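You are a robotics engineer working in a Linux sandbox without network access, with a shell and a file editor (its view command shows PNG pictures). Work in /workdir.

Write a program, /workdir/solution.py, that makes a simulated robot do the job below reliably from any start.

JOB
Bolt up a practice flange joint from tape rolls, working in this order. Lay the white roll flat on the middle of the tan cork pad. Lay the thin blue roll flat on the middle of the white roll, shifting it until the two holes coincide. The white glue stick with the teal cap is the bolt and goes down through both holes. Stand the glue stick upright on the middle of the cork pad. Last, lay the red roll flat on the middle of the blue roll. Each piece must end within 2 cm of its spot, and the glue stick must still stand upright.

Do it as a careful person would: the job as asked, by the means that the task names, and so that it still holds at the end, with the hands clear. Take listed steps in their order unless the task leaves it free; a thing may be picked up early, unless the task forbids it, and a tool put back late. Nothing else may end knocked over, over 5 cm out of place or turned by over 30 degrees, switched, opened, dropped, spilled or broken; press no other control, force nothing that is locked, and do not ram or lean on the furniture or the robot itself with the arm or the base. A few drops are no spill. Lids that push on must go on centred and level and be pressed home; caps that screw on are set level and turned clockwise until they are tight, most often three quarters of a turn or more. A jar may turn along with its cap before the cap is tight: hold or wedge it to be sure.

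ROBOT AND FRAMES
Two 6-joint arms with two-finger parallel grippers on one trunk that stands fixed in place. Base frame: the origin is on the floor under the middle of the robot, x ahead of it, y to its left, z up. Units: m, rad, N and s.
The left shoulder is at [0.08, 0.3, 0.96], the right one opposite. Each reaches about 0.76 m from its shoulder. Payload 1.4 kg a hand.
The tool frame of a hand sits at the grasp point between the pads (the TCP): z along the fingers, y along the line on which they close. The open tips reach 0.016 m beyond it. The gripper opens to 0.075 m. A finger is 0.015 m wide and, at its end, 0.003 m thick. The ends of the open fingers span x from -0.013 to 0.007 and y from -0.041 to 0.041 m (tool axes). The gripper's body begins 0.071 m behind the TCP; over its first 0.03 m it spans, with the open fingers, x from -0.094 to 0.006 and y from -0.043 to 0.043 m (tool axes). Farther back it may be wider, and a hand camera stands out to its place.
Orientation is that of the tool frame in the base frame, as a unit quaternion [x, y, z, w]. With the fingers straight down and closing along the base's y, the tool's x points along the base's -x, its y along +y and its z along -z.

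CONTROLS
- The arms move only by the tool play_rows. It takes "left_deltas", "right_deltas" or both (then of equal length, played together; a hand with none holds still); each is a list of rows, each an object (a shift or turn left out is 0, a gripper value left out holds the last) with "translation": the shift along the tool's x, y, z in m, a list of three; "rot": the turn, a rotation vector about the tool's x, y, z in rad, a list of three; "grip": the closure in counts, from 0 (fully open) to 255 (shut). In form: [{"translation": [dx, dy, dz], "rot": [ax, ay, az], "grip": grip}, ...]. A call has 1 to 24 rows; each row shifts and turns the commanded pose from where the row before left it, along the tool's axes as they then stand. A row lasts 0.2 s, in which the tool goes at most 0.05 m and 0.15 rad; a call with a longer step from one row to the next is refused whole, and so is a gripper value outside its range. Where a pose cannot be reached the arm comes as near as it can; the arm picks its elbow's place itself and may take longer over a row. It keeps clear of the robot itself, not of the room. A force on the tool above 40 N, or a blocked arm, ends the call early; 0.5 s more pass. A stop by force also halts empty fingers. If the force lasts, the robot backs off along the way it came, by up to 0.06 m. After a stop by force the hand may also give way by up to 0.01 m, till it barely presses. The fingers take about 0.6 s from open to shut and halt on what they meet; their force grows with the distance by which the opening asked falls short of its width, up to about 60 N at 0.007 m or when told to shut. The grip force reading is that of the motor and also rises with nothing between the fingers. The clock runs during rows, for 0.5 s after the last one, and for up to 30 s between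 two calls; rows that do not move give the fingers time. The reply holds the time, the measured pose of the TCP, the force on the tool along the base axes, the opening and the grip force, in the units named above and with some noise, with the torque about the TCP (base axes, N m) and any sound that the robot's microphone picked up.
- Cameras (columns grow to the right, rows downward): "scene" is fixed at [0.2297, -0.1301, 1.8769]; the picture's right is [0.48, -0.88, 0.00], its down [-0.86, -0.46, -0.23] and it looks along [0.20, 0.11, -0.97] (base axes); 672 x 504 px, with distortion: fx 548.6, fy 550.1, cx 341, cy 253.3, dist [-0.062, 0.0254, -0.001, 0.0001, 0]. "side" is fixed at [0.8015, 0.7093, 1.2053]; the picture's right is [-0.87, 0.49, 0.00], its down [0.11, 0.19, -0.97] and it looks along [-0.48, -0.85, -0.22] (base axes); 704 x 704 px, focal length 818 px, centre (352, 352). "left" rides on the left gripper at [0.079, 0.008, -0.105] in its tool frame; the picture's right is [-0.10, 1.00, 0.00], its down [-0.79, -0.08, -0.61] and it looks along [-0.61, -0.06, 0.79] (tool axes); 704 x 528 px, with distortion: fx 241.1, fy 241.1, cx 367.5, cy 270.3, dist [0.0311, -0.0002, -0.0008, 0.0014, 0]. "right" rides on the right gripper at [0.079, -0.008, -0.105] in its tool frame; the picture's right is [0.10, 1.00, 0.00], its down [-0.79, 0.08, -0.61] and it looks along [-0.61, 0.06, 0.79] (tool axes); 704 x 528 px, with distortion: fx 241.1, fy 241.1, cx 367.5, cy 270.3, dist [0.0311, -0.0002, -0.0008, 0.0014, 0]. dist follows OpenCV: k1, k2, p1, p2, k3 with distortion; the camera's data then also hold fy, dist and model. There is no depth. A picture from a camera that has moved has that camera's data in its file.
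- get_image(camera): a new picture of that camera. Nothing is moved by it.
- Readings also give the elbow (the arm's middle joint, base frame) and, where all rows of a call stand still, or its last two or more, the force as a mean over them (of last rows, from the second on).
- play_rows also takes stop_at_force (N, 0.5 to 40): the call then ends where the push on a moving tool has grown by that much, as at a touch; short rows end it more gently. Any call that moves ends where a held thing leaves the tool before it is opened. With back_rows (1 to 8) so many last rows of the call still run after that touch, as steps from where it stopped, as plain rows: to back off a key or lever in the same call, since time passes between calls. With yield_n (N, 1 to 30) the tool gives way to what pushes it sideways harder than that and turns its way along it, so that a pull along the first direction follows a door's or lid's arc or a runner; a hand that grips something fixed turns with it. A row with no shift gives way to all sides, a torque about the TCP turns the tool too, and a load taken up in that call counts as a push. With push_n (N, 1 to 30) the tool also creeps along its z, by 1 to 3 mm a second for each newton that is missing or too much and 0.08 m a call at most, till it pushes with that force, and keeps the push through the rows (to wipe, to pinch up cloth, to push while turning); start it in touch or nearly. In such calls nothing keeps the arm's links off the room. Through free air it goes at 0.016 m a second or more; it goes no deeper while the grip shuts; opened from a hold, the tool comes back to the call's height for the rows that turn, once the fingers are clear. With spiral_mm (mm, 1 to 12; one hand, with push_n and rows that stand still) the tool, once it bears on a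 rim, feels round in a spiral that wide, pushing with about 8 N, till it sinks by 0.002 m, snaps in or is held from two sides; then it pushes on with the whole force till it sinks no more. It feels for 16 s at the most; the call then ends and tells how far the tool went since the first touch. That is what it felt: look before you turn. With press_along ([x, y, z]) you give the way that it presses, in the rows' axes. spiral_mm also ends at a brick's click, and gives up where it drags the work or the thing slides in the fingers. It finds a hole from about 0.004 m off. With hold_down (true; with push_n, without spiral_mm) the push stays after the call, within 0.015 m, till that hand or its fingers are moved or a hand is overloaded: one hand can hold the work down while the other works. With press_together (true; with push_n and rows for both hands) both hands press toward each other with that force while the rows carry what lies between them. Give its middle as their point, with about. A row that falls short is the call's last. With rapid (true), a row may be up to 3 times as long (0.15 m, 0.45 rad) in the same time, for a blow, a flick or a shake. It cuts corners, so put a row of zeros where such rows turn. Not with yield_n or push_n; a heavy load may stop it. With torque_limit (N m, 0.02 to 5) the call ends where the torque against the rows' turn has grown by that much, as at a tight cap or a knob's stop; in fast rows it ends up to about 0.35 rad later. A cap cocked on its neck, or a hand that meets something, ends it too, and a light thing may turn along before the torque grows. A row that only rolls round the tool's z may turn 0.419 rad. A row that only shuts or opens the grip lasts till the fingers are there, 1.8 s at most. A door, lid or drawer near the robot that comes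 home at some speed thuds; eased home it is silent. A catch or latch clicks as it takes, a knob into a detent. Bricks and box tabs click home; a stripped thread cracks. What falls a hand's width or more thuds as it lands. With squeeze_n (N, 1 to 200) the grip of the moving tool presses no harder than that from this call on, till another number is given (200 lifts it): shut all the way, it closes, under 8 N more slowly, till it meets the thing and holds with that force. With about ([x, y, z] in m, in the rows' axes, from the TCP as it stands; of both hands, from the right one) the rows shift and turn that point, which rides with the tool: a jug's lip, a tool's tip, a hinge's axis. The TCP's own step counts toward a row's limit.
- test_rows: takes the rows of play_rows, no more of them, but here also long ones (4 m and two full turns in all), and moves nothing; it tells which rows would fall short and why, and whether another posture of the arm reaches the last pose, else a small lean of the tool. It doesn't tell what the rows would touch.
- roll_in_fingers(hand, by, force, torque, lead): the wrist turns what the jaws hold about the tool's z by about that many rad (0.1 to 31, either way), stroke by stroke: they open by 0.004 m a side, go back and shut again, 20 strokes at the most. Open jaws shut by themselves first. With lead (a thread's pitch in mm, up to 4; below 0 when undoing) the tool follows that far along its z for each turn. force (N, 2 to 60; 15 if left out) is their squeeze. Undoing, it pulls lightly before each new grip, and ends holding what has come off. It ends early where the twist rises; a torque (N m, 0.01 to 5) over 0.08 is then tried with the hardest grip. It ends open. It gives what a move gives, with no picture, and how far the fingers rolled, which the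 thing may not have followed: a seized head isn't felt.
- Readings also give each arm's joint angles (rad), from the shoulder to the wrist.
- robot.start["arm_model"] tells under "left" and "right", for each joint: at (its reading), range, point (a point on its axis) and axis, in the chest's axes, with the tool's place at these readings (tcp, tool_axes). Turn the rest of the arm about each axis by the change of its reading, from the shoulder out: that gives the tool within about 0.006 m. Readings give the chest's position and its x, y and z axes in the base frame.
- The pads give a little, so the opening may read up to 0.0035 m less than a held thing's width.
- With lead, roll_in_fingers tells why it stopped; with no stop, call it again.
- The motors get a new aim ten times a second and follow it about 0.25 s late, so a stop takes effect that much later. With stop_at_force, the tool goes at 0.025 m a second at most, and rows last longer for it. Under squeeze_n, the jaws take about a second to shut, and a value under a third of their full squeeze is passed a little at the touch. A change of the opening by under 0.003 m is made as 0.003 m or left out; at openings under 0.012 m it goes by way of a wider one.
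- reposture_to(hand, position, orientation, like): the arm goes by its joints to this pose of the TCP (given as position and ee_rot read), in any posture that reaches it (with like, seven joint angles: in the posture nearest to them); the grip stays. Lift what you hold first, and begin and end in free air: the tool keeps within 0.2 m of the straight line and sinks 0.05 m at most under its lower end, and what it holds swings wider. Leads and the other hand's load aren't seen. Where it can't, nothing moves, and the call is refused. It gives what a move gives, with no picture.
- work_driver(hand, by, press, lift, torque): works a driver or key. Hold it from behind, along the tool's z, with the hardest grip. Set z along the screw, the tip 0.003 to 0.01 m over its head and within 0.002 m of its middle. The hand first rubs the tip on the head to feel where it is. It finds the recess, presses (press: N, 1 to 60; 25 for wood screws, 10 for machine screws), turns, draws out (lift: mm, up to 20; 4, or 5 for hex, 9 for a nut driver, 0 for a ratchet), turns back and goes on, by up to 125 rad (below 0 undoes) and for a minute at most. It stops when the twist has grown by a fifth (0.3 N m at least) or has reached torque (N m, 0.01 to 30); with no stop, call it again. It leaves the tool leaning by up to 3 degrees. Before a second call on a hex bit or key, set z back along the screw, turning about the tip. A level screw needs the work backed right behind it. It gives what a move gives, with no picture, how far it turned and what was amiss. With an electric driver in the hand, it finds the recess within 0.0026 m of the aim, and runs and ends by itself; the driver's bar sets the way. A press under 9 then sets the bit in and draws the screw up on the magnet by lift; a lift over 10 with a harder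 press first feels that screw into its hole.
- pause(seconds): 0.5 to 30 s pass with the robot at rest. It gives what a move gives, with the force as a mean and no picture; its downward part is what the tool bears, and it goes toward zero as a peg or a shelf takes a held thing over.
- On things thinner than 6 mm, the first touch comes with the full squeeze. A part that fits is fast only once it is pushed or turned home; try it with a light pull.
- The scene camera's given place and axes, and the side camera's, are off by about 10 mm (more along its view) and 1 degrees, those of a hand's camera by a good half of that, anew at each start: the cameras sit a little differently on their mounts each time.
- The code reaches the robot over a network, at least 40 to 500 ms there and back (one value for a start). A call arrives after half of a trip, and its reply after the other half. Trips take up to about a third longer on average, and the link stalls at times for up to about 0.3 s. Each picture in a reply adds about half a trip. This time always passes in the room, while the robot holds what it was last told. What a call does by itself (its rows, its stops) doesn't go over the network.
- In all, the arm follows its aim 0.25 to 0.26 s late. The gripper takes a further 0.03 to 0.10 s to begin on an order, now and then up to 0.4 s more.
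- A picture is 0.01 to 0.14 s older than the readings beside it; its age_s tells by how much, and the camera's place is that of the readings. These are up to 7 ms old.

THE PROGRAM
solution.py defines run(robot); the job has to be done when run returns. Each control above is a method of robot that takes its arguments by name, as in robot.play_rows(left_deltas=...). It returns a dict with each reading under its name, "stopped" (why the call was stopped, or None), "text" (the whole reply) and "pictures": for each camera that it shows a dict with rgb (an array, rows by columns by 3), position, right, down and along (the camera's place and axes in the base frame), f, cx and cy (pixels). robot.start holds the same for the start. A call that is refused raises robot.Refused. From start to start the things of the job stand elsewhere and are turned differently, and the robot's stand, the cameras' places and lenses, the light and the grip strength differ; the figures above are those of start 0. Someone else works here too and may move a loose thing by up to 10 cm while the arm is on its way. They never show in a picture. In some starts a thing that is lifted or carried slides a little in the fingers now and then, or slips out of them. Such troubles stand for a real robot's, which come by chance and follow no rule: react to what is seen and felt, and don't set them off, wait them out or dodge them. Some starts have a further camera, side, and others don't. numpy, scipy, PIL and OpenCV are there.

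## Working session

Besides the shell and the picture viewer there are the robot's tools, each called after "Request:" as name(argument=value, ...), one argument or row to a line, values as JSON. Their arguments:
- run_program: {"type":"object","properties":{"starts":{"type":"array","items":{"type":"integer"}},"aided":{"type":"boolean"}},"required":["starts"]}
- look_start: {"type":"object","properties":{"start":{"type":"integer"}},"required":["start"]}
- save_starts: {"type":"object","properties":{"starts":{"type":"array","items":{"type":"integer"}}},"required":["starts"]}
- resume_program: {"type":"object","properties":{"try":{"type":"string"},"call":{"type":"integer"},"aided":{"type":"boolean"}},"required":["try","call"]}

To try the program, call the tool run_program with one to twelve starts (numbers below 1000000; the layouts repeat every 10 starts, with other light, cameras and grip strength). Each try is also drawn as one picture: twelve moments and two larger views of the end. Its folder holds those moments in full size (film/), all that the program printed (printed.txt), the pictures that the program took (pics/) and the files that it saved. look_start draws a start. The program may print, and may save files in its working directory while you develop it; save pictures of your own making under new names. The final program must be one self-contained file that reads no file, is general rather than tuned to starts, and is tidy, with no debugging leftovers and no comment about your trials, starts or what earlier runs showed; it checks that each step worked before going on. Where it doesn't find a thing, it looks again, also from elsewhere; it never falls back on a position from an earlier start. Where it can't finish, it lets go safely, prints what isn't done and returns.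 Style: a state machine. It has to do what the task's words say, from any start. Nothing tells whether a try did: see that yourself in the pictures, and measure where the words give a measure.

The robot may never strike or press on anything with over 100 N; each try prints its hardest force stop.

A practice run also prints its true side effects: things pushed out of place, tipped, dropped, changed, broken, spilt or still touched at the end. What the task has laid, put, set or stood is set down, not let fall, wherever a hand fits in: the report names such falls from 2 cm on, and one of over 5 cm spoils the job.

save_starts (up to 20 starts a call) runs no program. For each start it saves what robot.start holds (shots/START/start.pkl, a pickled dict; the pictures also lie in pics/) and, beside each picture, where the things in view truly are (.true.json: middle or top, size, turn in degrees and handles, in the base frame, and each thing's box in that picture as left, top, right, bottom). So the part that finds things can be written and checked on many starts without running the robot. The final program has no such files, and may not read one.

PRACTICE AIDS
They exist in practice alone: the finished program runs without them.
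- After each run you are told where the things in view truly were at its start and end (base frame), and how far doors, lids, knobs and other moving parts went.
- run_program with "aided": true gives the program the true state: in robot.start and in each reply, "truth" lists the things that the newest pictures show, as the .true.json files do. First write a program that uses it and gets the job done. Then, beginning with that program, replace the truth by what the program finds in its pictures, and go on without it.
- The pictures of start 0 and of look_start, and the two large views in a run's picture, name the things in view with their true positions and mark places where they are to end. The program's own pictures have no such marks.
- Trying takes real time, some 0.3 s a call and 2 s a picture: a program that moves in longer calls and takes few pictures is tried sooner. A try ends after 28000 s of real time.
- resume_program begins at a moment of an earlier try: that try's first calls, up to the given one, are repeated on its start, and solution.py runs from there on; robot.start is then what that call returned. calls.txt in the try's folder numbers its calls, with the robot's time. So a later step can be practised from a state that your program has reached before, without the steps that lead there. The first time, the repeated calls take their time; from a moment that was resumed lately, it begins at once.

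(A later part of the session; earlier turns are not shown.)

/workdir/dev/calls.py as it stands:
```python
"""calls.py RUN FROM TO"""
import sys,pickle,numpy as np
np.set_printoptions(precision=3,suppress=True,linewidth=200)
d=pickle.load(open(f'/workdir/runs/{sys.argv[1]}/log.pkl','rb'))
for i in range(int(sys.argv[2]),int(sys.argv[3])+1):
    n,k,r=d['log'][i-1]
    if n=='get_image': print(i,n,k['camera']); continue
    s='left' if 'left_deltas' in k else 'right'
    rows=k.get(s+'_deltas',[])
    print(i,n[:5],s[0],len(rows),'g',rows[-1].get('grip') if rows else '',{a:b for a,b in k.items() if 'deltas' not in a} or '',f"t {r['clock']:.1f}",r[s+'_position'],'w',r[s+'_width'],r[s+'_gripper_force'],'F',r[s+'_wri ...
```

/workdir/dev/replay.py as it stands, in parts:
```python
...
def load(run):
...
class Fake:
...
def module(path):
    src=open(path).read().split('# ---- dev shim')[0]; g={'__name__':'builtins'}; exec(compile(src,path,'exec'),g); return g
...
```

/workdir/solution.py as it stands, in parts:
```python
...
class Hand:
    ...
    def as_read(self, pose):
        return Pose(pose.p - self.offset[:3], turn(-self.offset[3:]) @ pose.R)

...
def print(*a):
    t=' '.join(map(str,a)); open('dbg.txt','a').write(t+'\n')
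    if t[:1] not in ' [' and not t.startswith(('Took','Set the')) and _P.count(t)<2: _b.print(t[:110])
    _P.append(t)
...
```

```bash
cd /workdir/runs; for d in 0*_start*; do n=$(grep -c "held thing left" $d/calls.txt 2>/dev/null); m=$(cat $d/dbg.txt 2>/dev/null | grep -c "!! call.*held thing left"); echo "$d $m"; done | awk '{split($1,a,"_start"); r[a[2]]=r[a[2]]" "a[1]":"$2} END{for(k in r) print k, r[k]}' | sort -n; cd ../dev; python calls.py 017_start11 98 104; python calls.py 017_start11 118 125; python calls.py 017_start17 68 92
```

```text
0  006:0 016:0
1  002:0 007:0 009:0 016:0
2  007:0 009:0 010:0 016:0
3  003:0 007:0 009:0 010:3 011:0
4  007:0 009:0 013:0 016:0
5  007:1 009:0
6  007:0 016:0
7  003:0 007:0 010:0 011:0
8  007:0 010:0 011:0 016:0
9  005:0 007:0 010:0 011:0
10  004:0 017:0
11  017:2
12  004:0 017:1
13  010:0 011:1 013:0
14  004:0 017:0
15  004:0 017:0
16  004:0 017:1
17  010:0 011:0 013:0 017:0
18  004:0 017:0
19  004:0 010:0 011:0 017:0
21  004:0
22  012:0
23  012:2 013:0 014:1
24  012:0
25  012:0
26  012:0
27  012:1 013:0
28  012:0
29  012:0
30  012:0
31  012:0 013:0
32  012:0
33  012:0
35  013:0
39  013:2 014:0
43  013:0
47  013:3 014:0
50  014:0
51  014:0
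52  014:0
53  014:0
54  014:0
55  014:2
56  014:0
57  014:0
58  014:0
60  015:0
61  015:0
63  015:2
67  015:0
98 play_ l 1 g 255 {'squeeze_n': 200} t 176.5 [0.6261, 0.0533, 0.9807] w 0.017 51.1 F [-2.3, 2.2, 0.8] q [0.745 1.141 0.278]  
99 play_ l 3 g 255  t 177.9 [0.6213, 0.0541, 0.9902] w 0.017 51.1 F [-5.5, 1.7, -3.0] q [0.745 1.079 0.375]  
100 play_ l 2 g 255  t 179.1 [0.6227, 0.0539, 0.9997] w 0.017 51.2 F [-1.9, 0.6, -3.2] q [0.74  1.059 0.386]  
101 get_image left
102 get_image scene
103 play_ l 20 g 255  t 184.7 [0.6199, 0.0274, 1.0161] w 0.0 39.6 F [1.7, -0.6, 0.4] q [0.696 1.049 0.384] stopped in row 13 (left hand): the held thing left the tool; 
104 pause r 0 g  {'seconds': 1.0} t 186.4 [0.262, -0.4443, 1.0012] w 0.0396 0.1 F [0.0, -1.0, -0.1] q [-0.08   1.803  1.244]  
118 play_ l 1 g 78  t 214.3 [0.6247, 0.0296, 0.9826] w 0.0522 0.1 F [-4.6, 1.4, -1.2] q [0.829 1.03  0.284]  
119 get_image left
120 play_ l 1 g 255 {'squeeze_n': 200} t 216.6 [0.6253, 0.028, 0.9859] w 0.0159 51.0 F [-3.4, 1.2, 0.0] q [0.829 1.023 0.283]  
121 play_ l 2 g 255  t 217.9 [0.6227, 0.0272, 0.9992] w 0.0155 50.8 F [-0.1, 0.1, -1.0] q [0.841 0.923 0.4  ]  
122 get_image left
123 get_image scene
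124 play_ l 20 g 255  t 222.7 [0.6229, 0.1187, 1.0335] w 0.0 39.1 F [1.2, 0.6, 0.4] q [0.726 0.867 0.682] stopped in row 9 (left hand): the held thing left the tool;  
125 pause r 0 g  {'seconds': 1.0} t 224.5 [0.2621, -0.4442, 1.0012] w 0.0396 0.2 F [0.0, -0.2, 0.4] q [-0.08   1.803  1.244]  
68 get_image scene
69 play_ l 1 g 255 {'squeeze_n': 200} t 128.3 [0.2629, 0.4412, 0.9995] w 0.0 40.7 F [-0.1, -1.9, -1.4] q [-0.173  1.894  1.152]  
70 play_ l 24 g 255  t 134.1 [0.5423, 0.1224, 1.0504] w 0.0 40.5 F [-5.6, 0.8, -2.4] q [0.201 1.792 0.089]  
71 play_ l 6 g 255  t 136.1 [0.6133, 0.0459, 1.0121] w 0.0 40.5 F [-12.7, 1.6, -3.8] q [0.799 0.956 0.651]  
72 get_image left
73 play_ l 2 g 255  t 138.3 [0.6115, 0.0416, 1.0268] w 0.0 40.7 F [-1.1, 0.7, -0.1] q [0.97  0.541 1.033]  
74 play_ l 1 g 255  t 139.6 [0.6074, 0.0402, 0.9934] w 0.0 40.6 F [-10.7, 2.0, -3.1] q [0.997 0.592 1.03 ]  
75 play_ l 3 g 255  t 141.1 [0.614, 0.0403, 1.0431] w 0.0 40.6 F [-10.3, 2.1, -4.1] q [0.948 0.539 1.002]  
76 pause r 0 g  {'seconds': 1.0} t 142.9 [0.2645, -0.4471, 0.9995] w 0.0387 0.1 F [-0.5, 0.3, -0.5] q [-0.052  1.784  1.253]  
77 play_ l 8 g 255  t 145.4 [0.5951, 0.0712, 1.0675] w 0.0 40.7 F [4.4, -0.8, 0.1] q [0.873 0.553 1.154]  
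78 play_ l 24 g 255  t 151.2 [0.3362, 0.3836, 1.0201] w 0.0 41.1 F [-0.9, -0.5, -0.2] q [-0.131  1.796  1.075]  
79 play_ l 6 g 255  t 153.2 [0.2658, 0.4426, 1.0014] w 0.0 40.9 F [3.5, 0.5, 2.5] q [-0.159  1.876  1.159]  
80 get_image scene
81 play_ l 1 g 255 {'squeeze_n': 200} t 157.4 [0.2657, 0.4427, 1.0012] w 0.0 40.7 F [1.8, 1.0, 1.8] q [-0.159  1.878  1.157]  
82 play_ l 24 g 255  t 163.2 [0.5197, 0.1651, 1.0665] w 0.0 40.9 F [-3.7, 1.4, 0.7] q [ 0.033  1.963 -0.059]  
83 play_ l 15 g 255  t 167.0 [0.6229, 0.0438, 1.0195] w 0.0 40.9 F [-13.8, -0.6, -3.4] q [0.93  0.756 0.768]  
84 get_image left
85 play_ l 3 g 255  t 169.3 [0.6188, 0.0506, 1.0179] w 0.0 41.6 F [8.3, -0.1, -0.9] q [0.759 1.187 0.22 ]  
86 get_image left
87 play_ l 5 g 255  t 172.4 [0.6289, 0.0202, 0.9856] w 0.0 40.8 F [-12.6, 1.9, -1.2] q [0.866 1.143 0.096]  
88 get_image left
89 play_ l 3 g 255  t 174.7 [0.6343, 0.0172, 0.9784] w 0.0 40.9 F [-2.6, 1.8, 2.5] q [0.892 1.136 0.056]  
90 play_ l 17 g 255  t 179.0 [0.6199, 0.0883, 0.9518] w 0.0 40.7 F [7.6, -2.8, -1.0] q [0.853 1.251 0.25 ]  
91 play_ l 4 g 255  t 180.7 [0.6184, 0.0876, 0.9783] w 0.0 40.9 F [-0.7, -1.1, -3.3] q [0.826 1.185 0.365]  
92 play_ l 24 g 255  t 186.6 [0.3655, 0.4103, 1.0621] w 0.0 41.2 F [2.5, -0.7, 1.1] q [-0.297  1.906  0.764]  
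```

```bash
cd /workdir/dev; cat > t_osc.py <<'E'
from replay import *
np.set_printoptions(precision=3,suppress=True,linewidth=200)
run='../runs/017_start17'
g=module(run+'/solution.py'); g['print']=lambda *a:None; d=load(run); d['log']=d['log'][:76]; rob=Fake(d); job=g['Job'](rob)
H=g['Hand']; _f=H.follow
def follow(h,path,step=0.03,free=True):
    dr=h.droop.copy(); _f(h,path,step,free)
    if rob.i>=70:
        goal=h.as_read(path[-1]); S=h.chain.solve
        print(rob.i,'goal',goal.p,S(goal),'\n    cmd',h.command.p,S(h.command),'\n    read',h.reading.p,S(h.reading),'\n    true q',np.array(rob.log[rob.i-1][2]['left_joint angles']),'droop',dr,'->',h.droop)
H.follow=follow
try: job.run()
except End: pass
E
OMP_NUM_THREADS=1 python t_osc.py; grep -h "held up" ../runs/*/dbg.txt | wc -l;  grep -c "held up" ../runs/*/dbg.txt | grep -v ':0'; grep -H "move [4-9] calls" ../runs/01[3-7]*/dbg.txt | cut -c1-160
```

```text
diverged at 62 get_image
7
../runs/007_start9/dbg.txt:1
../runs/009_start3/dbg.txt:1
../runs/010_start3/dbg.txt:1
../runs/011_start19/dbg.txt:1
../runs/014_start55/dbg.txt:2
../runs/017_start17/dbg.txt:1
../runs/013_start13/dbg.txt:      move 4 calls err [ 1 -1 -2] [-0.1  0.2 -0.2] w 0.0223 droop [ -3 -16   3 -33   0  -1]
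../runs/013_start13/dbg.txt:      move 4 calls err [ 0 -2  2] [-0.1 -0.1 -0.3] w 0.0235 droop [ 0 -1 -3 -4 -2 -3]
../runs/013_start13/dbg.txt:      move 4 calls err [ 0 -1  1] [-0.2  0.1 -0.1] w 0.0235 droop [ 1  0 -9  0 -2  4]
../runs/013_start13/dbg.txt:      move 4 calls err [ 1  0 -4] [0.1 0.  0.1] w 0.0174 droop [  0  -9 -14 -10  -3  -4]
../runs/013_start13/dbg.txt:      move 4 calls err [-2  1  2] [-0.2  0.1  0. ] w 0.0174 droop [ -1   1 -14 -18   5  -3]
../runs/013_start13/dbg.txt:      move 4 calls err [0 2 2] [0.2 0.1 0.7] w 0.0236 droop [  1  -3  -7 -10  -7   0]
../runs/013_start13/dbg.txt:      move 4 calls err [-4  0  2] [-0.3  0.5  0.1] w 0.0 droop [ -4  18 -30  17   7   3]
../runs/013_start13/dbg.txt:      move 4 calls err [ 0 -1  0] [-0.2 -0.1  0.1] w 0.0442 droop [ -1   6 -12   7   4   0]
../runs/013_start13/dbg.txt:      move 4 calls err [0 0 3] [0.2 0.  0.3] w 0.0166 droop [ -1  -3 -17 -24   0  -1]
../runs/013_start17/dbg.txt:      move 4 calls err [ 1  1 12] [ 0.  -0.7 -0.1] w 0.0 droop [ -2  -1  20 -18   8  -1]
../runs/013_start23/dbg.txt:      move 4 calls err [-1  0  1] [0.1 0.4 0.1] w 0.0425 droop [-1  4 -9  4 -3  2]
../runs/013_start27/dbg.txt:      move 4 calls err [2 0 2] [ 0.4 -0.5 -0.1] w 0.016 droop [  2 -15  -3 -17  -3  -6]
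../runs/013_start27/dbg.txt:      move 4 calls err [-1  0  0] [-0.2  0.4 -0. ] w 0.0437 droop [ 1 -3 -6  0 -2 -3]
../runs/013_start27/dbg.txt:      move 4 calls err [-1  0 -3] [ 0.   0.4 -0.2] w 0.0148 droop [  3 -15 -12 -25 -10  -5]
../runs/013_start31/dbg.txt:      move 4 calls err [ 1  1 -2] [-0.1 -0.4  0. ] w 0.0213 droop [  0 -10 -20 -14  -5  -2]
../runs/013_start39/dbg.txt:      move 4 calls err [0 0 2] [ 0.  -0.2  0.1] w 0.0213 droop [  1 -16  -2 -25   2   6]
../runs/013_start39/dbg.txt:      move 4 calls err [0 0 0] [0.1 0.2 0.1] w 0.0152 droop [ -1 -27  10 -35   6  -2]
../runs/013_start4/dbg.txt:      move 4 calls err [ 1 -1  0] [ 0.  -0.1 -0.2] w 0.0168 droop [  0 -11  -3 -22   0  -5]
../runs/013_start4/dbg.txt:      move 4 calls err [-1  0 -5] [0.2 0.4 0.1] w 0.0441 droop [  4  -9   8 -10  -5   2]
../runs/013_start4/dbg.txt:      move 4 calls err [0 0 0] [-0.   0.2  0. ] w 0.015 droop [  2  -9  -7 -29  -5  -6]
../runs/013_start43/dbg.txt:      move 4 calls err [0 0 0] [-0.1 -0.2 -0.1] w 0.0439 droop [-1 -7 -6  9  3  0]
../runs/013_start43/dbg.txt:      move 4 calls err [-1  0  1] [ 0.  -0.   0.1] w 0.0212 droop [  1 -14 -14 -14   4  -5]
../runs/013_start43/dbg.txt:      move 4 calls err [ 0  1 -1] [-0.1  0.2  0.2] w 0.0238 droop [  0  -4 -15  -5   4  -1]
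../runs/013_start47/dbg.txt:      move 4 calls err [-1  0 -1] [ 0.2  0.4 -0. ] w 0.044 droop [ 1 -7 -3 -8 -1 -1]
../runs/013_start47/dbg.txt:      move 4 calls err [ 0 -2 -1] [-0.   0.2 -0.2] w 0.0168 droop [  1 -11 -11 -13   5   5]
../runs/013_start47/dbg.txt:      move 4 calls err [ 0  0 -2] [ 0.   0.2 -0.1] w 0.0168 droop [  2 -14  -8 -14   2   8]
../runs/013_start47/dbg.txt:      move 4 calls err [-1 -2 -6] [-0.   0.5  0.1] w 0.044 droop [  0  -7 -14   5  -2   2]
../runs/013_start47/dbg.txt:      move 4 calls err [ 1  0 -1] [-0.1  0.   0.2] w 0.0179 droop [ -2  -7  -8 -20   1  -2]
../runs/013_start47/dbg.txt:      move 4 calls err [1 0 2] [ 0.4 -0.3 -0.1] w 0.0235 droop [-1  3 -9  4 -1 -3]
../runs/014_start23/dbg.txt:      move 4 calls err [1 0 1] [ 0.2 -0.2  0. ] w 0.0175 droop [ -3  -1  -7 -21   3  -7]
../runs/014_start23/dbg.txt:      move 4 calls err [-2  0 -1] [0.2 0.3 0. ] w 0.0 droop [ 0  1 -9  5  3  2]
../runs/014_start23/dbg.txt:      move 4 calls err [0 0 2] [ 0.1 -0.6  0. ] w 0.0437 droop [ -2 -10  11   5   5  -2]
../runs/014_start23/dbg.txt:      move 4 calls err [ 1 -1  0] [-0.1  0.1 -0.1] w 0.0437 droop [-1 -4  8 -7  3 -4]
../runs/014_start23/dbg.txt:      move 4 calls err [-1  1 -6] [-0.   0.3  0.2] w 0.0445 droop [ -1  -2 -12  10   2   2]
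../runs/014_start23/dbg.txt:      move 4 calls err [1 1 0] [ 0.1 -0.3 -0.2] w 0.0441 droop [ 1 -1  4 -8  3 -3]
../runs/014_start23/dbg.txt:      move 4 calls err [-1 -1 -4] [-0.3  0.3 -0.2] w 0.0148 droop [  1  -8   1 -34   0   5]
../runs/014_start23/dbg.txt:      move 4 calls err [1 1 3] [ 0.3 -0.1  0.1] w 0.0148 droop [  1  -7  -6 -30   1   6]
../runs/014_start39/dbg.txt:      move 4 calls err [-1  0 -4] [-0.   0.2  0.1] w 0.0225 droop [  0  -6 -27  -7   2   4]
../runs/014_start39/dbg.txt:      move 4 calls err [-2  1 -6] [0.3 0.6 0.1] w 0.044 droop [  0   0 -17   7  -1  -1]
../runs/014_start39/dbg.txt:      move 4 calls err [1 1 9] [-0.3 -0.4  0. ] w 0.0177 droop [  1  -3  -3 -26   0   4]
../runs/014_start39/dbg.txt:      move 4 calls err [0 0 2] [ 0.  -0.1 -0.1] w 0.0232 droop [  0  -3  -3 -15   4  -3]
../runs/014_start39/dbg.txt:      move 4 calls err [1 0 1] [-0.5 -0.3  0.1] w 0.0232 droop [ 1 -4 -7 -1 -2  1]
../runs/014_start39/dbg.txt:      move 4 calls err [-3  1 -5] [-0.1  0.7 -0. ] w 0.0 droop [ 0 21 -8 27  2  0]
../runs/014_start47/dbg.txt:      move 4 calls err [0 0 2] [-0.1  0.1  0.1] w 0.0194 droop [  0 -15   7 -30  -4  -6]
../runs/014_start47/dbg.txt:      move 4 calls err [ 2  0 12] [-0.2 -1.  -0.2] w 0.044 droop [ -1   1  15 -10  -1  -4]
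../runs/014_start47/dbg.txt:      move 4 calls err [0 0 3] [-0.4 -0.2 -0.1] w 0.044 droop [ 0  2 -4  1  2 -1]
../runs/014_start47/dbg.txt:      move 4 calls err [0 0 2] [ 0.1 -0.1  0.1] w 0.0184 droop [  3 -11  -2 -18   0   4]
../runs/014_start47/dbg.txt:      move 4 calls err [-1  0 -9] [ 0.4  0.9 -0.3] w 0.0234 droop [  0  -6   5 -11   7  -1]
../runs/014_start47/dbg.txt:      move 4 calls err [ 0  2 -6] [0.  0.4 0.1] w 0.0234 droop [ -2 -10 -11  -3   5  -1]
../runs/014_start50/dbg.txt:      move 4 calls err [ 0  1 -2] [ 0.1 -0.  -0. ] w 0.044 droop [ 0 -1 -8 -2  0  1]
../runs/014_start50/dbg.txt:      move 4 calls err [1 1 1] [-0.  -0.2  0.3] w 0.0166 droop [ -1  -2  -8 -11   6   7]
../runs/014_start51/dbg.txt:      move 4 calls err [-1 -2  0] [-0.6 -0.1 -0.3] w 0.0187 droop [  0 -12 -16 -22   6  -3]
../runs/014_start51/dbg.txt:      move 4 calls err [ 0  1 -1] [-0.1 -0.   0.2] w 0.0185 droop [  0 -16  -4 -14   0   1]
../runs/014_start51/dbg.txt:      move 4 calls err [0 1 1] [0.1 0.1 0.3] w 0.0236 droop [  3  -7  -2 -10  -7   1]
../runs/014_start51/dbg.txt:      move 4 calls err [ 1 -1  5] [ 0.  -0.3  0. ] w 0.0443 droop [ -1  -5  18 -10   2   4]
../runs/014_start51/dbg.txt:      move 4 calls err [ 0 -1  0] [-0.   0.   0.2] w 0.0223 droop [  0  -9  -5 -22  -1  -2]
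../runs/014_start51/dbg.txt:      move 4 calls err [ 1 -2  1] [ 0.2  0.1 -0.1] w 0.0223 droop [  2 -19  14 -32  -4  -4]
../runs/014_start52/dbg.txt:      move 4 calls err [0 0 0] [ 0.2 -0.  -0. ] w 0.0234 droop [  2 -10  -9  -4  -4   0]
../runs/014_start52/dbg.txt:      move 4 calls err [ 0 -1  4] [-0.1 -0.1 -0.2] w 0.0 droop [ 3 -5 -6  0  2  0]
../runs/014_start53/dbg.txt:      move 4 calls err [1 0 4] [ 0.1 -0.1  0.1] w 0.0228 droop [  2 -30  26 -42   2  -3]
../runs/014_start53/dbg.txt:      move 4 calls err [ 0 -1 -1] [ 0.1  0.3 -0.4] w 0.0228 droop [  0 -17  -4 -21   3  -7]
../runs/014_start53/dbg.txt:      move 4 calls err [ 0 -1  3] [-0.2 -0.  -0.1] w 0.0 droop [ 2 -2 -6 -4 -2  3]
../runs/014_start53/dbg.txt:      move 4 calls err [ 0 -1 -2] [-0.  0.  0.] w 0.018 droop [  3 -13  -5 -18   0  -2]
../runs/014_start54/dbg.txt:      move 4 calls err [-1 -1  1] [-0.1  0.2 -0. ] w 0.019 droop [ -2 -20  -1 -21   2  -5]
../runs/014_start54/dbg.txt:      move 4 calls err [0 0 0] [-0.1  0.  -0.2] w 0.0189 droop [ -3   3   0 -26   4  -1]
../runs/014_start54/dbg.txt:      move 4 calls err [-1  0  3] [-0.5 -0.3  0.2] w 0.0459 droop [-1  3 -6 -3  1  3]
../runs/014_start54/dbg.txt:      move 4 calls err [ 0 -1 -1] [ 0.1 -0.  -0.1] w 0.0237 droop [  0  -2 -20  -1   2  -3]
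../runs/014_start54/dbg.txt:      move 4 calls err [ 1  0 -2] [-0.2 -0.3  0.1] w 0.0445 droop [ 2 -9 -1  5 -1  2]
../runs/014_start54/dbg.txt:      move 4 calls err [-1 -2  0] [-0.1  0.4  0. ] w 0.0445 droop [ 4 -6 -3 -6 -2  0]
../runs/014_start54/dbg.txt:      move 4 calls err [-1  0  0] [-0.1  0.2  0.2] w 0.0222 droop [  3 -17 -11 -20  -1   4]
../runs/014_start55/dbg.txt:      move 4 calls err [ 0  0 -4] [0.  0.2 0.1] w 0.0191 droop [  1 -13   0 -19   3   6]
../runs/014_start55/dbg.txt:      move 4 calls err [-1  0 -4] [0.2 0.1 0. ] w 0.0191 droop [  2 -18   1 -13   1   6]
../runs/014_start55/dbg.txt:      move 4 calls err [1 0 6] [-0.1 -0.2 -0. ] w 0.0442 droop [  1  -8  24 -21   0   3]
../runs/014_start55/dbg.txt:      move 4 calls err [-2  1 -3] [0.1 0.5 0.1] w 0.0149 droop [ -1 -13   1 -13  -2   0]
../runs/014_start55/dbg.txt:      move 4 calls err [ 1 -1  4] [-0.  -0.4 -0.1] w 0.0234 droop [  2  -8  15 -19  -2   0]
../runs/014_start55/dbg.txt:      move 4 calls err [1 0 5] [ 0.6 -0.5 -0.1] w 0.0175 droop [  0 -17  14 -21  -5  -3]
../runs/014_start55/dbg.txt:      move 4 calls err [-3 -2  3] [-0.4  0.4 -0. ] w 0.0175 droop [ -3 -13  15 -30  -6  -4]
../runs/014_start56/dbg.txt:      move 4 calls err [ 1  0 -3] [ 0.   0.5 -0.2] w 0.0456 droop [-3 -6 -3  4  5 -2]
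../runs/014_start56/dbg.txt:      move 4 calls err [-1  0  2] [ 0.2 -0.6  0.1] w 0.0456 droop [ 2  6 -3  5  0  1]
../runs/014_start56/dbg.txt:      move 4 calls err [-3  1  0] [ 0.4  0.3 -0.1] w 0.0239 droop [  1   1  -4 -14   2   0]
../runs/014_start56/dbg.txt:      move 4 calls err [-1  0 -4] [ 0.1  0.2 -0. ] w 0.044 droop [-1 -6  3 -2  0 -3]
../runs/014_start56/dbg.txt:      move 4 calls err [-1  0  1] [0.  0.2 0.2] w 0.0229 droop [  1  -5  -9 -27  -4  -6]
../runs/014_start57/dbg.txt:      move 4 calls err [0 1 1] [-0.  -0.2 -0.2] w 0.0188 droop [  1 -10 -13 -14  -2  -7]
../runs/014_start57/dbg.txt:      move 4 calls err [1 0 7] [ 0.1 -0.6  0.3] w 0.044 droop [ 2  0 -2 -1 -4  2]
../runs/014_start57/dbg.txt:      move 4 calls err [-3 -1 -1] [-0.   0.2 -0.4] w 0.044 droop [  0 -12   8 -11   2  -2]
../runs/014_start57/dbg.txt:      move 4 calls err [-1  1 -7] [0.  0.3 0.2] w 0.044 droop [ -1 -12  -4   1  -2   1]
../runs/014_start57/dbg.txt:      move 4 calls err [ 0  1 -3] [ 0.3  0.4 -0. ] w 0.02 droop [ -2 -14  -2 -24  10   5]
../runs/014_start57/dbg.txt:      move 4 calls err [ 1  0 -5] [-0.   0.3  0.1] w 0.0236 droop [-4 -9 -4 -9  8  7]
../runs/014_start58/dbg.txt:      move 4 calls err [-1 -1  0] [-0.2  0.3  0.1] w 0.017 droop [ -1 -10  -9 -19  -2   0]
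../runs/014_start58/dbg.txt:      move 4 calls err [1 1 1] [ 0.1 -0.2 -0. ] w 0.044 droop [-1  1 -5  5  0 -4]
../runs/014_start58/dbg.txt:      move 4 calls err [-2 -1  1] [ 0.   0.1 -0.2] w 0.0237 droop [ -1  -3  -6 -11   0  -4]
../runs/014_start58/dbg.txt:      move 4 calls err [-1  1  2] [ 0.   0.3 -0. ] w 0.0205 droop [ -1  -1 -19 -17   0  -8]
../runs/015_start60/dbg.txt:      move 4 calls err [ 1 -1  2] [-0.2 -0.1  0.3] w 0.044 droop [-1 -5  5 -1  3  4]
../runs/015_start61/dbg.txt:      move 4 calls err [0 0 0] [-0.  -0.3  0.1] w 0.044 droop [-2 -5  4 -1  2  2]
../runs/015_start61/dbg.txt:      move 4 calls err [ 1 -1  7] [-0.6 -0.7 -0.1] w 0.019 droop [  0 -10 -10 -12   3   5]
../runs/015_start61/dbg.txt:      move 4 calls err [0 0 3] [-0.1 -0.6  0.2] w 0.0233 droop [ 1 -2 -6  5 -7  3]
../runs/015_start63/dbg.txt:      move 4 calls err [-1 -1  0] [-0.2  0.2 -0.2] w 0.0437 droop [ 2 -8  5 -6  1 -3]
../runs/015_start63/dbg.txt:      move 4 calls err [-1  0 -4] [-0.2  0.2  0.1] w 0.0 droop [  3  15 -30  22  -2  -1]
../runs/015_start67/dbg.txt:      move 4 calls err [2 1 5] [ 0.1 -0.2  0.2] w 0.0439 droop [ 2 -3  1 -2 -5  0]
../runs/015_start67/dbg.txt:      move 4 calls err [1 0 3] [ 0.   0.1 -0. ] w 0.0178 droop [ -1  -9   0 -29  -2  -3]
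../runs/016_start0/dbg.txt:      move 4 calls err [-3  2 -5] [0.3 0.7 0.1] w 0.0439 droop [ -2   1 -13   3  -3  -2]
../runs/016_start0/dbg.txt:      move 4 calls err [1 1 3] [-0. -0. -0.] w 0.0439 droop [ 1 -2  1 -4 -1  2]
../runs/016_start0/dbg.txt:      move 4 calls err [0 0 0] [-0.1 -0.1 -0. ] w 0.052 droop [ -2 -10  -5  10   1   1]
../runs/016_start0/dbg.txt:      move 4 calls err [ 1 -3  1] [-0.6 -0.2 -0.2] w 0.0238 droop [-5 -4 -4  9  9 -6]
../runs/016_start2/dbg.txt:      move 4 calls err [1 1 0] [-0.1 -0.1  0.1] w 0.0223 droop [  0 -19   6 -28   3  -2]
../runs/016_start2/dbg.txt:      move 4 calls err [1 0 3] [-0.1  0.   0.2] w 0.044 droop [-4 -5  6 -9  0  4]
../runs/016_start2/dbg.txt:      move 4 calls err [ 0 -1 -4] [ 0.4  0.1 -0.1] w 0.0186 droop [  0  -8  -6 -17  -6   3]
../runs/016_start2/dbg.txt:      move 4 calls err [-1  0  0] [-0.1  0.2 -0.1] w 0.0232 droop [ -2  -5  -3 -12   4   1]
../runs/016_start2/dbg.txt:      move 4 calls err [2 1 2] [0.  0.2 0.2] w 0.0508 droop [ -7  15  30 -38   2  -2]
../runs/016_start2/dbg.txt:      move 4 calls err [3 2 3] [ 0.2 -0.1  0.1] w 0.0508 droop [ -7  16  30 -42  -5  -3]
../runs/016_start2/dbg.txt:      move 4 calls err [5 4 4] [-0.   0.1  0. ] w 0.0232 droop [ -8   4  30 -53   5  -4]
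../runs/016_start2/dbg.txt:      move 4 calls err [2 1 3] [-0.1 -0.2  0. ] w 0.0232 droop [-10  14  30 -56   4  -4]
../runs/016_start2/dbg.txt:      move 4 calls err [3 2 3] [ 0.1 -0.3  0. ] w 0.0232 droop [-10  31  30 -56   6  -7]
../runs/016_start2/dbg.txt:      move 4 calls err [ 1  0 -3] [-0.1  0.5 -0.2] w 0.0232 droop [-11  40  30 -63  10  -7]
../runs/016_start2/dbg.txt:      move 4 calls err [3 3 6] [ 0.3 -0.2 -0.1] w 0.0431 droop [ -7  10  30 -45  -3  -3]
../runs/016_start2/dbg.txt:      move 4 calls err [3 2 3] [ 0.2 -0.1  0.1] w 0.0431 droop [ -9  25  30 -36   0  -4]
../runs/016_start2/dbg.txt:      move 4 calls err [3 2 1] [ 0.1  0.  -0.1] w 0.0431 droop [ -8  40  30 -54   5  -3]
../runs/016_start2/dbg.txt:      move 4 calls err [3 2 4] [ 0.1 -0.2 -0. ] w 0.0189 droop [ -6  10  30 -64  -2 -10]
../runs/016_start2/dbg.txt:      move 4 calls err [4 2 1] [-0.1  0.1 -0.2] w 0.0189 droop [ -9  30  30 -63   1  -8]
../runs/016_start2/dbg.txt:      move 4 calls err [5 3 3] [ 0.1 -0.  -0.2] w 0.0189 droop [ -9  25  30 -69  -3  -7]
../runs/016_start2/dbg.txt:      move 4 calls err [4 2 0] [ 0.   0.2 -0.2] w 0.0189 droop [-11  -1  30 -65   0  -7]
../runs/016_start2/dbg.txt:      move 4 calls err [5 2 4] [ 0.2 -0.2 -0.3] w 0.0189 droop [-11  17  30 -65   0  -7]
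../runs/016_start2/dbg.txt:      move 4 calls err [6 4 5] [ 0.4 -0.2  0.1] w 0.044 droop [ -8  24  30 -38   2  -6]
../runs/016_start2/dbg.txt:      move 4 calls err [4 3 3] [ 0.1 -0.2 -0.1] w 0.044 droop [ -9  24  30 -46   5  -6]
../runs/016_start2/dbg.txt:      move 4 calls err [4 1 2] [ 0.1 -0.  -0.1] w 0.044 droop [ -9  25  30 -42   2  -5]
../runs/016_start2/dbg.txt:      move 4 calls err [4 2 4] [ 0.  -0.1 -0.1] w 0.0186 droop [ -9   6  30 -62  -1  -8]
../runs/016_start2/dbg.txt:      move 4 calls err [4 3 3] [ 0.1 -0.3  0.2] w 0.0186 droop [ -9  18  30 -65  -1  -9]
../runs/016_start2/dbg.txt:      move 4 calls err [4 2 3] [ 0.   0.  -0.1] w 0.0186 droop [-11  22  30 -63   2 -10]
../runs/016_start2/dbg.txt:      move 4 calls err [4 2 1] [-0.2  0.1  0.2] w 0.0186 droop [-10   9  30 -70   2  -7]
../runs/016_start2/dbg.txt:      move 4 calls err [2 1 0] [-0.5  0.3  0. ] w 0.0186 droop [-11   6  30 -64   5  -7]
../runs/016_start2/dbg.txt:      move 4 calls err [5 1 3] [ 0.2 -0.2 -0.2] w 0.0518 droop [-12  16  30 -46   6  -9]
../runs/016_start2/dbg.txt:      move 4 calls err [3 1 5] [ 0.4 -0.6 -0. ] w 0.0518 droop [-10  40  30 -53   2  -4]
../runs/016_start2/dbg.txt:      move 4 calls err [2 0 0] [-0.2  0.1 -0.2] w 0.0518 droop [-10  41  30 -52  11  -1]
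../runs/016_start2/dbg.txt:      move 4 calls err [4 2 3] [-0.2  0.3 -0.1] w 0.0236 droop [ -9   8  30 -56   2  -2]
../runs/016_start2/dbg.txt:      move 4 calls err [5 3 5] [ 0.2 -0.3  0.3] w 0.0236 droop [ -9  18  30 -41  -2  -2]
../runs/016_start2/dbg.txt:      move 4 calls err [5 3 4] [-0.1  0.   0. ] w 0.0236 droop [-10  15  30 -64   4  -3]
../runs/016_start2/dbg.txt:      move 4 calls err [1 1 2] [ 0.1 -0.1 -0.2] w 0.0236 droop [ -9  14  30 -55   5  -2]
../runs/016_start2/dbg.txt:      move 4 calls err [2 2 3] [ 0.  -0.1  0. ] w 0.0236 droop [ -9  29  30 -69   5  -4]
../runs/016_start2/dbg.txt:      move 4 calls err [3 0 3] [-0.  -0.1 -0. ] w 0.0434 droop [ -9  46  30 -46   2   0]
../runs/016_start2/dbg.txt:      move 4 calls err [4 2 7] [-0.1  0.1 -0. ] w 0.0232 droop [-11   0  30 -70   5  -8]
../runs/016_start2/dbg.txt:      move 4 calls err [5 3 4] [-0.4  0.1 -0.2] w 0.0232 droop [-11   4  30 -70   5  -6]
../runs/016_start2/dbg.txt:      move 4 calls err [4 2 5] [ 0.3 -0.  -0.1] w 0.0232 droop [ -9   0  30 -70   0  -8]
../runs/016_start2/dbg.txt:      move 4 calls err [4 3 2] [0.  0.1 0. ] w 0.0232 droop [-11   2  30 -70   3  -9]
../runs/016_start2/dbg.txt:      move 4 calls err [3 3 2] [0.2 0.1 0.2] w 0.0232 droop [-10  28  30 -66  -4  -8]
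../runs/016_start4/dbg.txt:      move 4 calls err [0 1 1] [-0.3  0.1  0.2] w 0.0441 droop [-1 -5  3 -6  1  2]
../runs/016_start4/dbg.txt:      move 4 calls err [ 1  0 -2] [ 0.1 -0.2 -0.1] w 0.0189 droop [  0 -16 -10 -14   4  -4]
../runs/016_start4/dbg.txt:      move 4 calls err [ 0  0 -2] [-0.1 -0.   0.2] w 0.0186 droop [ -3  -9   0 -21   5   4]
../runs/016_start4/dbg.txt:      move 4 calls err [0 0 0] [0.2 0.3 0. ] w 0.0186 droop [ -1  -9   2 -29   0   7]
../runs/016_start6/dbg.txt:      move 4 calls err [0 1 0] [ 0.2 -0.1  0.2] w 0.0174 droop [  4 -13  -1 -23  -8  -5]
../runs/016_start6/dbg.txt:      move 4 calls err [ 0  0 -1] [0.1 0.  0.1] w 0.0174 droop [  3 -10  -9 -15  -9  -6]
../runs/016_start6/dbg.txt:      move 4 calls err [0 0 0] [ 0.3 -0.  -0.2] w 0.0517 droop [ 1 -4  5 -4 -5  0]
../runs/016_start8/dbg.txt:      move 4 calls err [ 0 -1 -2] [-0.2  0.2 -0. ] w 0.0162 droop [  1 -15  -3 -18  -5  -3]
../runs/016_start8/dbg.txt:      move 4 calls err [0 0 1] [0.1 0.2 0. ] w 0.0185 droop [  3  -9  -1 -26  -2   2]
../runs/016_start8/dbg.txt:      move 4 calls err [ 0  0 -1] [-0.2 -0.1  0.1] w 0.0521 droop [-1 -5 -5  0  2  2]
../runs/016_start8/dbg.txt:      move 4 calls err [1 0 3] [-0.1 -0.2  0.2] w 0.0234 droop [  1 -11   1 -12   1  -1]
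../runs/016_start8/dbg.txt:      move 4 calls err [0 0 3] [ 0.  -0.3 -0.1] w 0.0165 droop [ -3  -5  -9 -20  -1  -6]
../runs/017_start10/dbg.txt:      move 4 calls err [ 0  1 -1] [ 0.2 -0.1  0.1] w 0.0168 droop [ -2   3 -21  -2  -5  -5]
../runs/017_start10/dbg.txt:      move 4 calls err [2 0 5] [-0.2 -0.5  0.1] w 0.0439 droop [  1  -8  12 -10  -3   1]
../runs/017_start10/dbg.txt:      move 4 calls err [ 5 -1  2] [-0.   0.2  0. ] w 0.0437 droop [  3  31  30 -37   3   2]
../runs/017_start10/dbg.txt:      move 4 calls err [ 5 -2  7] [-0.  -0.5  0.1] w 0.0437 droop [  2  15  30 -35   4   5]
../runs/017_start10/dbg.txt:      move 4 calls err [ 5 -1 -1] [0.1 0.3 0.1] w 0.0437 droop [  1  27  30 -35   8   4]
../runs/017_start10/dbg.txt:      move 4 calls err [ 4 -2 -2] [ 0.3  0.7 -0.1] w 0.0189 droop [  2 -11  30 -49  -4  -3]
../runs/017_start10/dbg.txt:      move 4 calls err [ 2 -1  3] [ 0.  -0.   0.1] w 0.0184 droop [  3  17  30 -65  -4   0]
../runs/017_start10/dbg.txt:      move 4 calls err [ 3 -2  3] [-0.2 -0.3 -0.1] w 0.0184 droop [  2   1  30 -53   0  -4]
../runs/017_start10/dbg.txt:      move 4 calls err [1 0 3] [-0.  -0.  -0.2] w 0.0184 droop [  2  22  30 -64   4  -5]
../runs/017_start10/dbg.txt:      move 4 calls err [3 0 6] [-0.1 -0.3 -0. ] w 0.0444 droop [  6  15  30 -24  -3   9]
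../runs/017_start10/dbg.txt:      move 4 calls err [ 4 -2  7] [-0.2 -0.6 -0.3] w 0.0444 droop [  7  20  30 -31   2   8]
../runs/017_start10/dbg.txt:      move 4 calls err [ 3 -1  4] [0.1 0.  0. ] w 0.0444 droop [ 11  26  30 -27  -6  10]
../runs/017_start10/dbg.txt:      move 4 calls err [ 6 -2  4] [ 0.1 -0.1 -0.1] w 0.0439 droop [  7  23  30 -33   0   3]
../runs/017_start10/dbg.txt:      move 4 calls err [ 6 -3  2] [-0.1 -0.3 -0.1] w 0.0439 droop [  5   3  30 -28   5   8]
../runs/017_start10/dbg.txt:      move 4 calls err [ 5 -2  5] [ 0.1 -0.2 -0. ] w 0.0439 droop [  5  15  30 -33   3   5]
../runs/017_start10/dbg.txt:      move 4 calls err [ 2 -2  3] [-0.2 -0.  -0.1] w 0.0235 droop [ -4  19  30 -31  19 -14]
../runs/017_start10/dbg.txt:      move 4 calls err [ 1 -1  2] [0.2 0.1 0.1] w 0.0235 droop [ -3  33  30 -31   8 -12]
../runs/017_start10/dbg.txt:      move 4 calls err [ 2 -2  1] [0. 0. 0.] w 0.0235 droop [ -2  33  30 -38   6  -7]
../runs/017_start10/dbg.txt:      move 4 calls err [1 0 3] [ 0.3 -0.4 -0.1] w 0.0235 droop [-1 -2 -4  4  2 -1]
../runs/017_start11/dbg.txt:      move 4 calls err [ 3 -1  7] [-0.4 -0.8 -0. ] w 0.044 droop [ 2 -1  5 -4 -2  2]
../runs/017_start11/dbg.txt:      move 4 calls err [0 1 0] [-0.   0.1  0.3] w 0.0522 droop [  0   5 -22  17   0   1]
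../runs/017_start11/dbg.txt:      move 4 calls err [-2 -1  0] [-0.1  0.5 -0.1] w 0.0181 droop [  0  -3 -19 -19  -1  -7]
../runs/017_start11/dbg.txt:      move 4 calls err [ 1  0 -2] [-0.3 -0.2 -0.2] w 0.02 droop [ -3  -5 -21 -14   5  -4]
../runs/017_start11/dbg.txt:      move 4 calls err [ 1 -1 -1] [-0.  -0.1  0.3] w 0.0444 droop [  0 -10  -1   5  -3   0]
../runs/017_start11/dbg.txt:      move 4 calls err [ 0 -1 -1] [ 0.1  0.1 -0.1] w 0.017 droop [  3 -13   4 -23  -4   4]
../runs/017_start11/dbg.txt:      move 4 calls err [ 0 -1 -4] [-0.1 -0.1  0. ] w 0.017 droop [  0 -13  -3 -11  -5   3]
../runs/017_start11/dbg.txt:      move 4 calls err [ 0  0 -2] [-0.1  0.1 -0. ] w 0.044 droop [-3  2 -8  4  4  5]
../runs/017_start11/dbg.txt:      move 4 calls err [ 1  0 -4] [-0.   0.3 -0.2] w 0.0237 droop [ -2   4 -30  11   4   1]
../runs/017_start11/dbg.txt:      move 4 calls err [0 1 1] [ 0.1 -0.1  0. ] w 0.0237 droop [-6  0 -9 -2  7  1]
../runs/017_start11/dbg.txt:      move 4 calls err [ 0 -2  3] [ 0.1 -0.2 -0.5] w 0.0 droop [  0  13 -21   4   5  -1]
../runs/017_start11/dbg.txt:      move 4 calls err [1 0 2] [ 0.1 -0.3 -0.2] w 0.0226 droop [ -4   2 -18  -9   4  -7]
../runs/017_start11/dbg.txt:      move 4 calls err [ 0 -2 -4] [-0.3  0.4 -0.7] w 0.0226 droop [ -3  -1 -30  -9   8  -8]
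../runs/017_start12/dbg.txt:      move 4 calls err [-1 -1  5] [-0.5 -0.3 -0.2] w 0.0187 droop [  1 -12  -6 -24   1  -5]
../runs/017_start12/dbg.txt:      move 4 calls err [ 0 -2  7] [-0.4 -0.3 -0.3] w 0.0187 droop [  2 -10  -3 -22   3  -1]
../runs/017_start12/dbg.txt:      move 4 calls err [-1 -1  1] [0.2 0.3 0.1] w 0.0187 droop [  1 -12   2 -30   0  -1]
../runs/017_start12/dbg.txt:      move 4 calls err [0 0 2] [ 0.1 -0.   0. ] w 0.0235 droop [  1  -4   2 -14  -6  -1]
../runs/017_start12/dbg.txt:      move 4 calls err [1 0 3] [ 0.  -0.3  0.1] w 0.0439 droop [ -3   4 -15   5   3  -1]
../runs/017_start12/dbg.txt:      move 4 calls err [2 0 0] [ 0.1 -0.4  0. ] w 0.0439 droop [-1 -1 -2  7  2 -1]
../runs/017_start14/dbg.txt:      move 4 calls err [-1  0  0] [ 0.2 -0.   0.1] w 0.0238 droop [ 2 -6 -7 -4  1 -2]
../runs/017_start15/dbg.txt:      move 4 calls err [-1 -1 -1] [0.1 0.  0.1] w 0.0215 droop [ -3 -14  -6 -18  -2  -5]
../runs/017_start15/dbg.txt:      move 4 calls err [ 2 -2  7] [-0.8 -1.1 -0.3] w 0.0237 droop [ 1 31 13  5 62  6]
../runs/017_start15/dbg.txt:      move 4 calls err [ 3 -1  9] [-2.2 -0.9 -0.3] w 0.0233 droop [-13  49  30   2  70   0]
../runs/017_start15/dbg.txt:      move 4 calls err [-1  0 -2] [ 0.   0.2 -0.1] w 0.0237 droop [ -2  -8 -10   0   7  -3]
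../runs/017_start16/dbg.txt:      move 4 calls err [1 1 3] [ 0.  -0.7  0.3] w 0.0438 droop [ 1 -3  3  4 -5  2]
../runs/017_start16/dbg.txt:      move 4 calls err [1 1 5] [ 0.2 -0.2  0.1] w 0.0438 droop [ 1 -4  5 -6 -6  3]
../runs/017_start16/dbg.txt:      move 4 calls err [1 0 1] [ 0.1 -0.3 -0.1] w 0.0164 droop [  2  -5  -3 -20  -2   4]
../runs/017_start16/dbg.txt:      move 4 calls err [-2  0  3] [-0.   0.2 -0.1] w 0.044 droop [-1  0  0 -5 -2  2]
../runs/017_start16/dbg.txt:      move 4 calls err [-1  1  1] [0.1 0.1 0.2] w 0.044 droop [-1 -1 -4  5 -3  6]
../runs/017_start17/dbg.txt:      move 4 calls err [1 0 3] [-0.3 -0.  -0.1] w 0.0439 droop [-1 -6  0 -5  2  3]
../runs/017_start17/dbg.txt:      move 4 calls err [ 0 -1  4] [ 0.2 -0.2 -0.3] w 0.0173 droop [  4 -11   6 -16 -11  -1]
../runs/017_start17/dbg.txt:      move 4 calls err [-1  0 -1] [-0.1  0.1  0.6] w 0.0437 droop [-2 -5  1 -4 -3 -1]
../runs/017_start17/dbg.txt:      move 4 calls err [ 0  0 -1] [ 0.   0.1 -0.1] w 0.0191 droop [ -3 -24   7 -28  -2  -1]
../runs/017_start17/dbg.txt:      move 4 calls err [0 1 0] [ 0.4 -0.1  0.6] w 0.0437 droop [  0  -6  -4   4 -10   2]
../runs/017_start17/dbg.txt:      move 4 calls err [ 0 -1  5] [-0.3 -0.3 -0. ] w 0.052 droop [ 0 -4 10 -2 -1 -4]
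../runs/017_start17/dbg.txt:      move 4 calls err [-3 -2  1] [-0.2  0.6 -0.1] w 0.0187 droop [ -1 -16   0 -31  -6   5]
../runs/017_start18/dbg.txt:      move 4 calls err [2 2 5] [ 0.5 -0.4 -0.3] w 0.0439 droop [ -2 -11  24 -16   2  -5]
../runs/017_start18/dbg.txt:      move 4 calls err [ 1 -1 -4] [-0.   0.  -0.1] w 0.0169 droop [  0 -18   0 -14  -2  -8]
../runs/017_start18/dbg.txt:      move 4 calls err [-2  1 -5] [0.1 0.9 0.1] w 0.0442 droop [-1 -4 -2 -8 -2  1]
../runs/017_start18/dbg.txt:      move 4 calls err [ 0 -1  5] [-0.5 -0.6 -0.3] w 0.0236 droop [ 0 23  4 17 39  4]
../runs/017_start18/dbg.txt:      move 4 calls err [ 1 -2  6] [-1.1 -0.5 -0.4] w 0.0236 droop [-2 39 30 18 70 -5]
../runs/017_start18/dbg.txt:      move 4 calls err [-1  0  2] [ 0.1 -0.   0.2] w 0.0236 droop [ -1  -7   2 -13   1  -5]
../runs/017_start19/dbg.txt:      move 4 calls err [-1  0  0] [ 0.  -0.1 -0.1] w 0.0214 droop [  1 -18   5 -32  -1   4]
../runs/017_start19/dbg.txt:      move 4 calls err [0 1 3] [-0.1 -0.2 -0. ] w 0.0214 droop [  0  -8  -9 -20   1   2]
../runs/017_start19/dbg.txt:      move 4 calls err [-2 -1 -1] [0.3 0.3 0.2] w 0.0182 droop [  0  -4 -13 -21  -5  -2]
../runs/017_start19/dbg.txt:      move 4 calls err [-1  0 -4] [-0.1  0.5  0. ] w 0.0 droop [  2  -9 -15   1  -3   4]
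../runs/017_start19/dbg.txt:      move 4 calls err [-1  0  1] [-0.1 -0.2 -0.1] w 0.0157 droop [ -5  -1 -30 -10   5   8]
```

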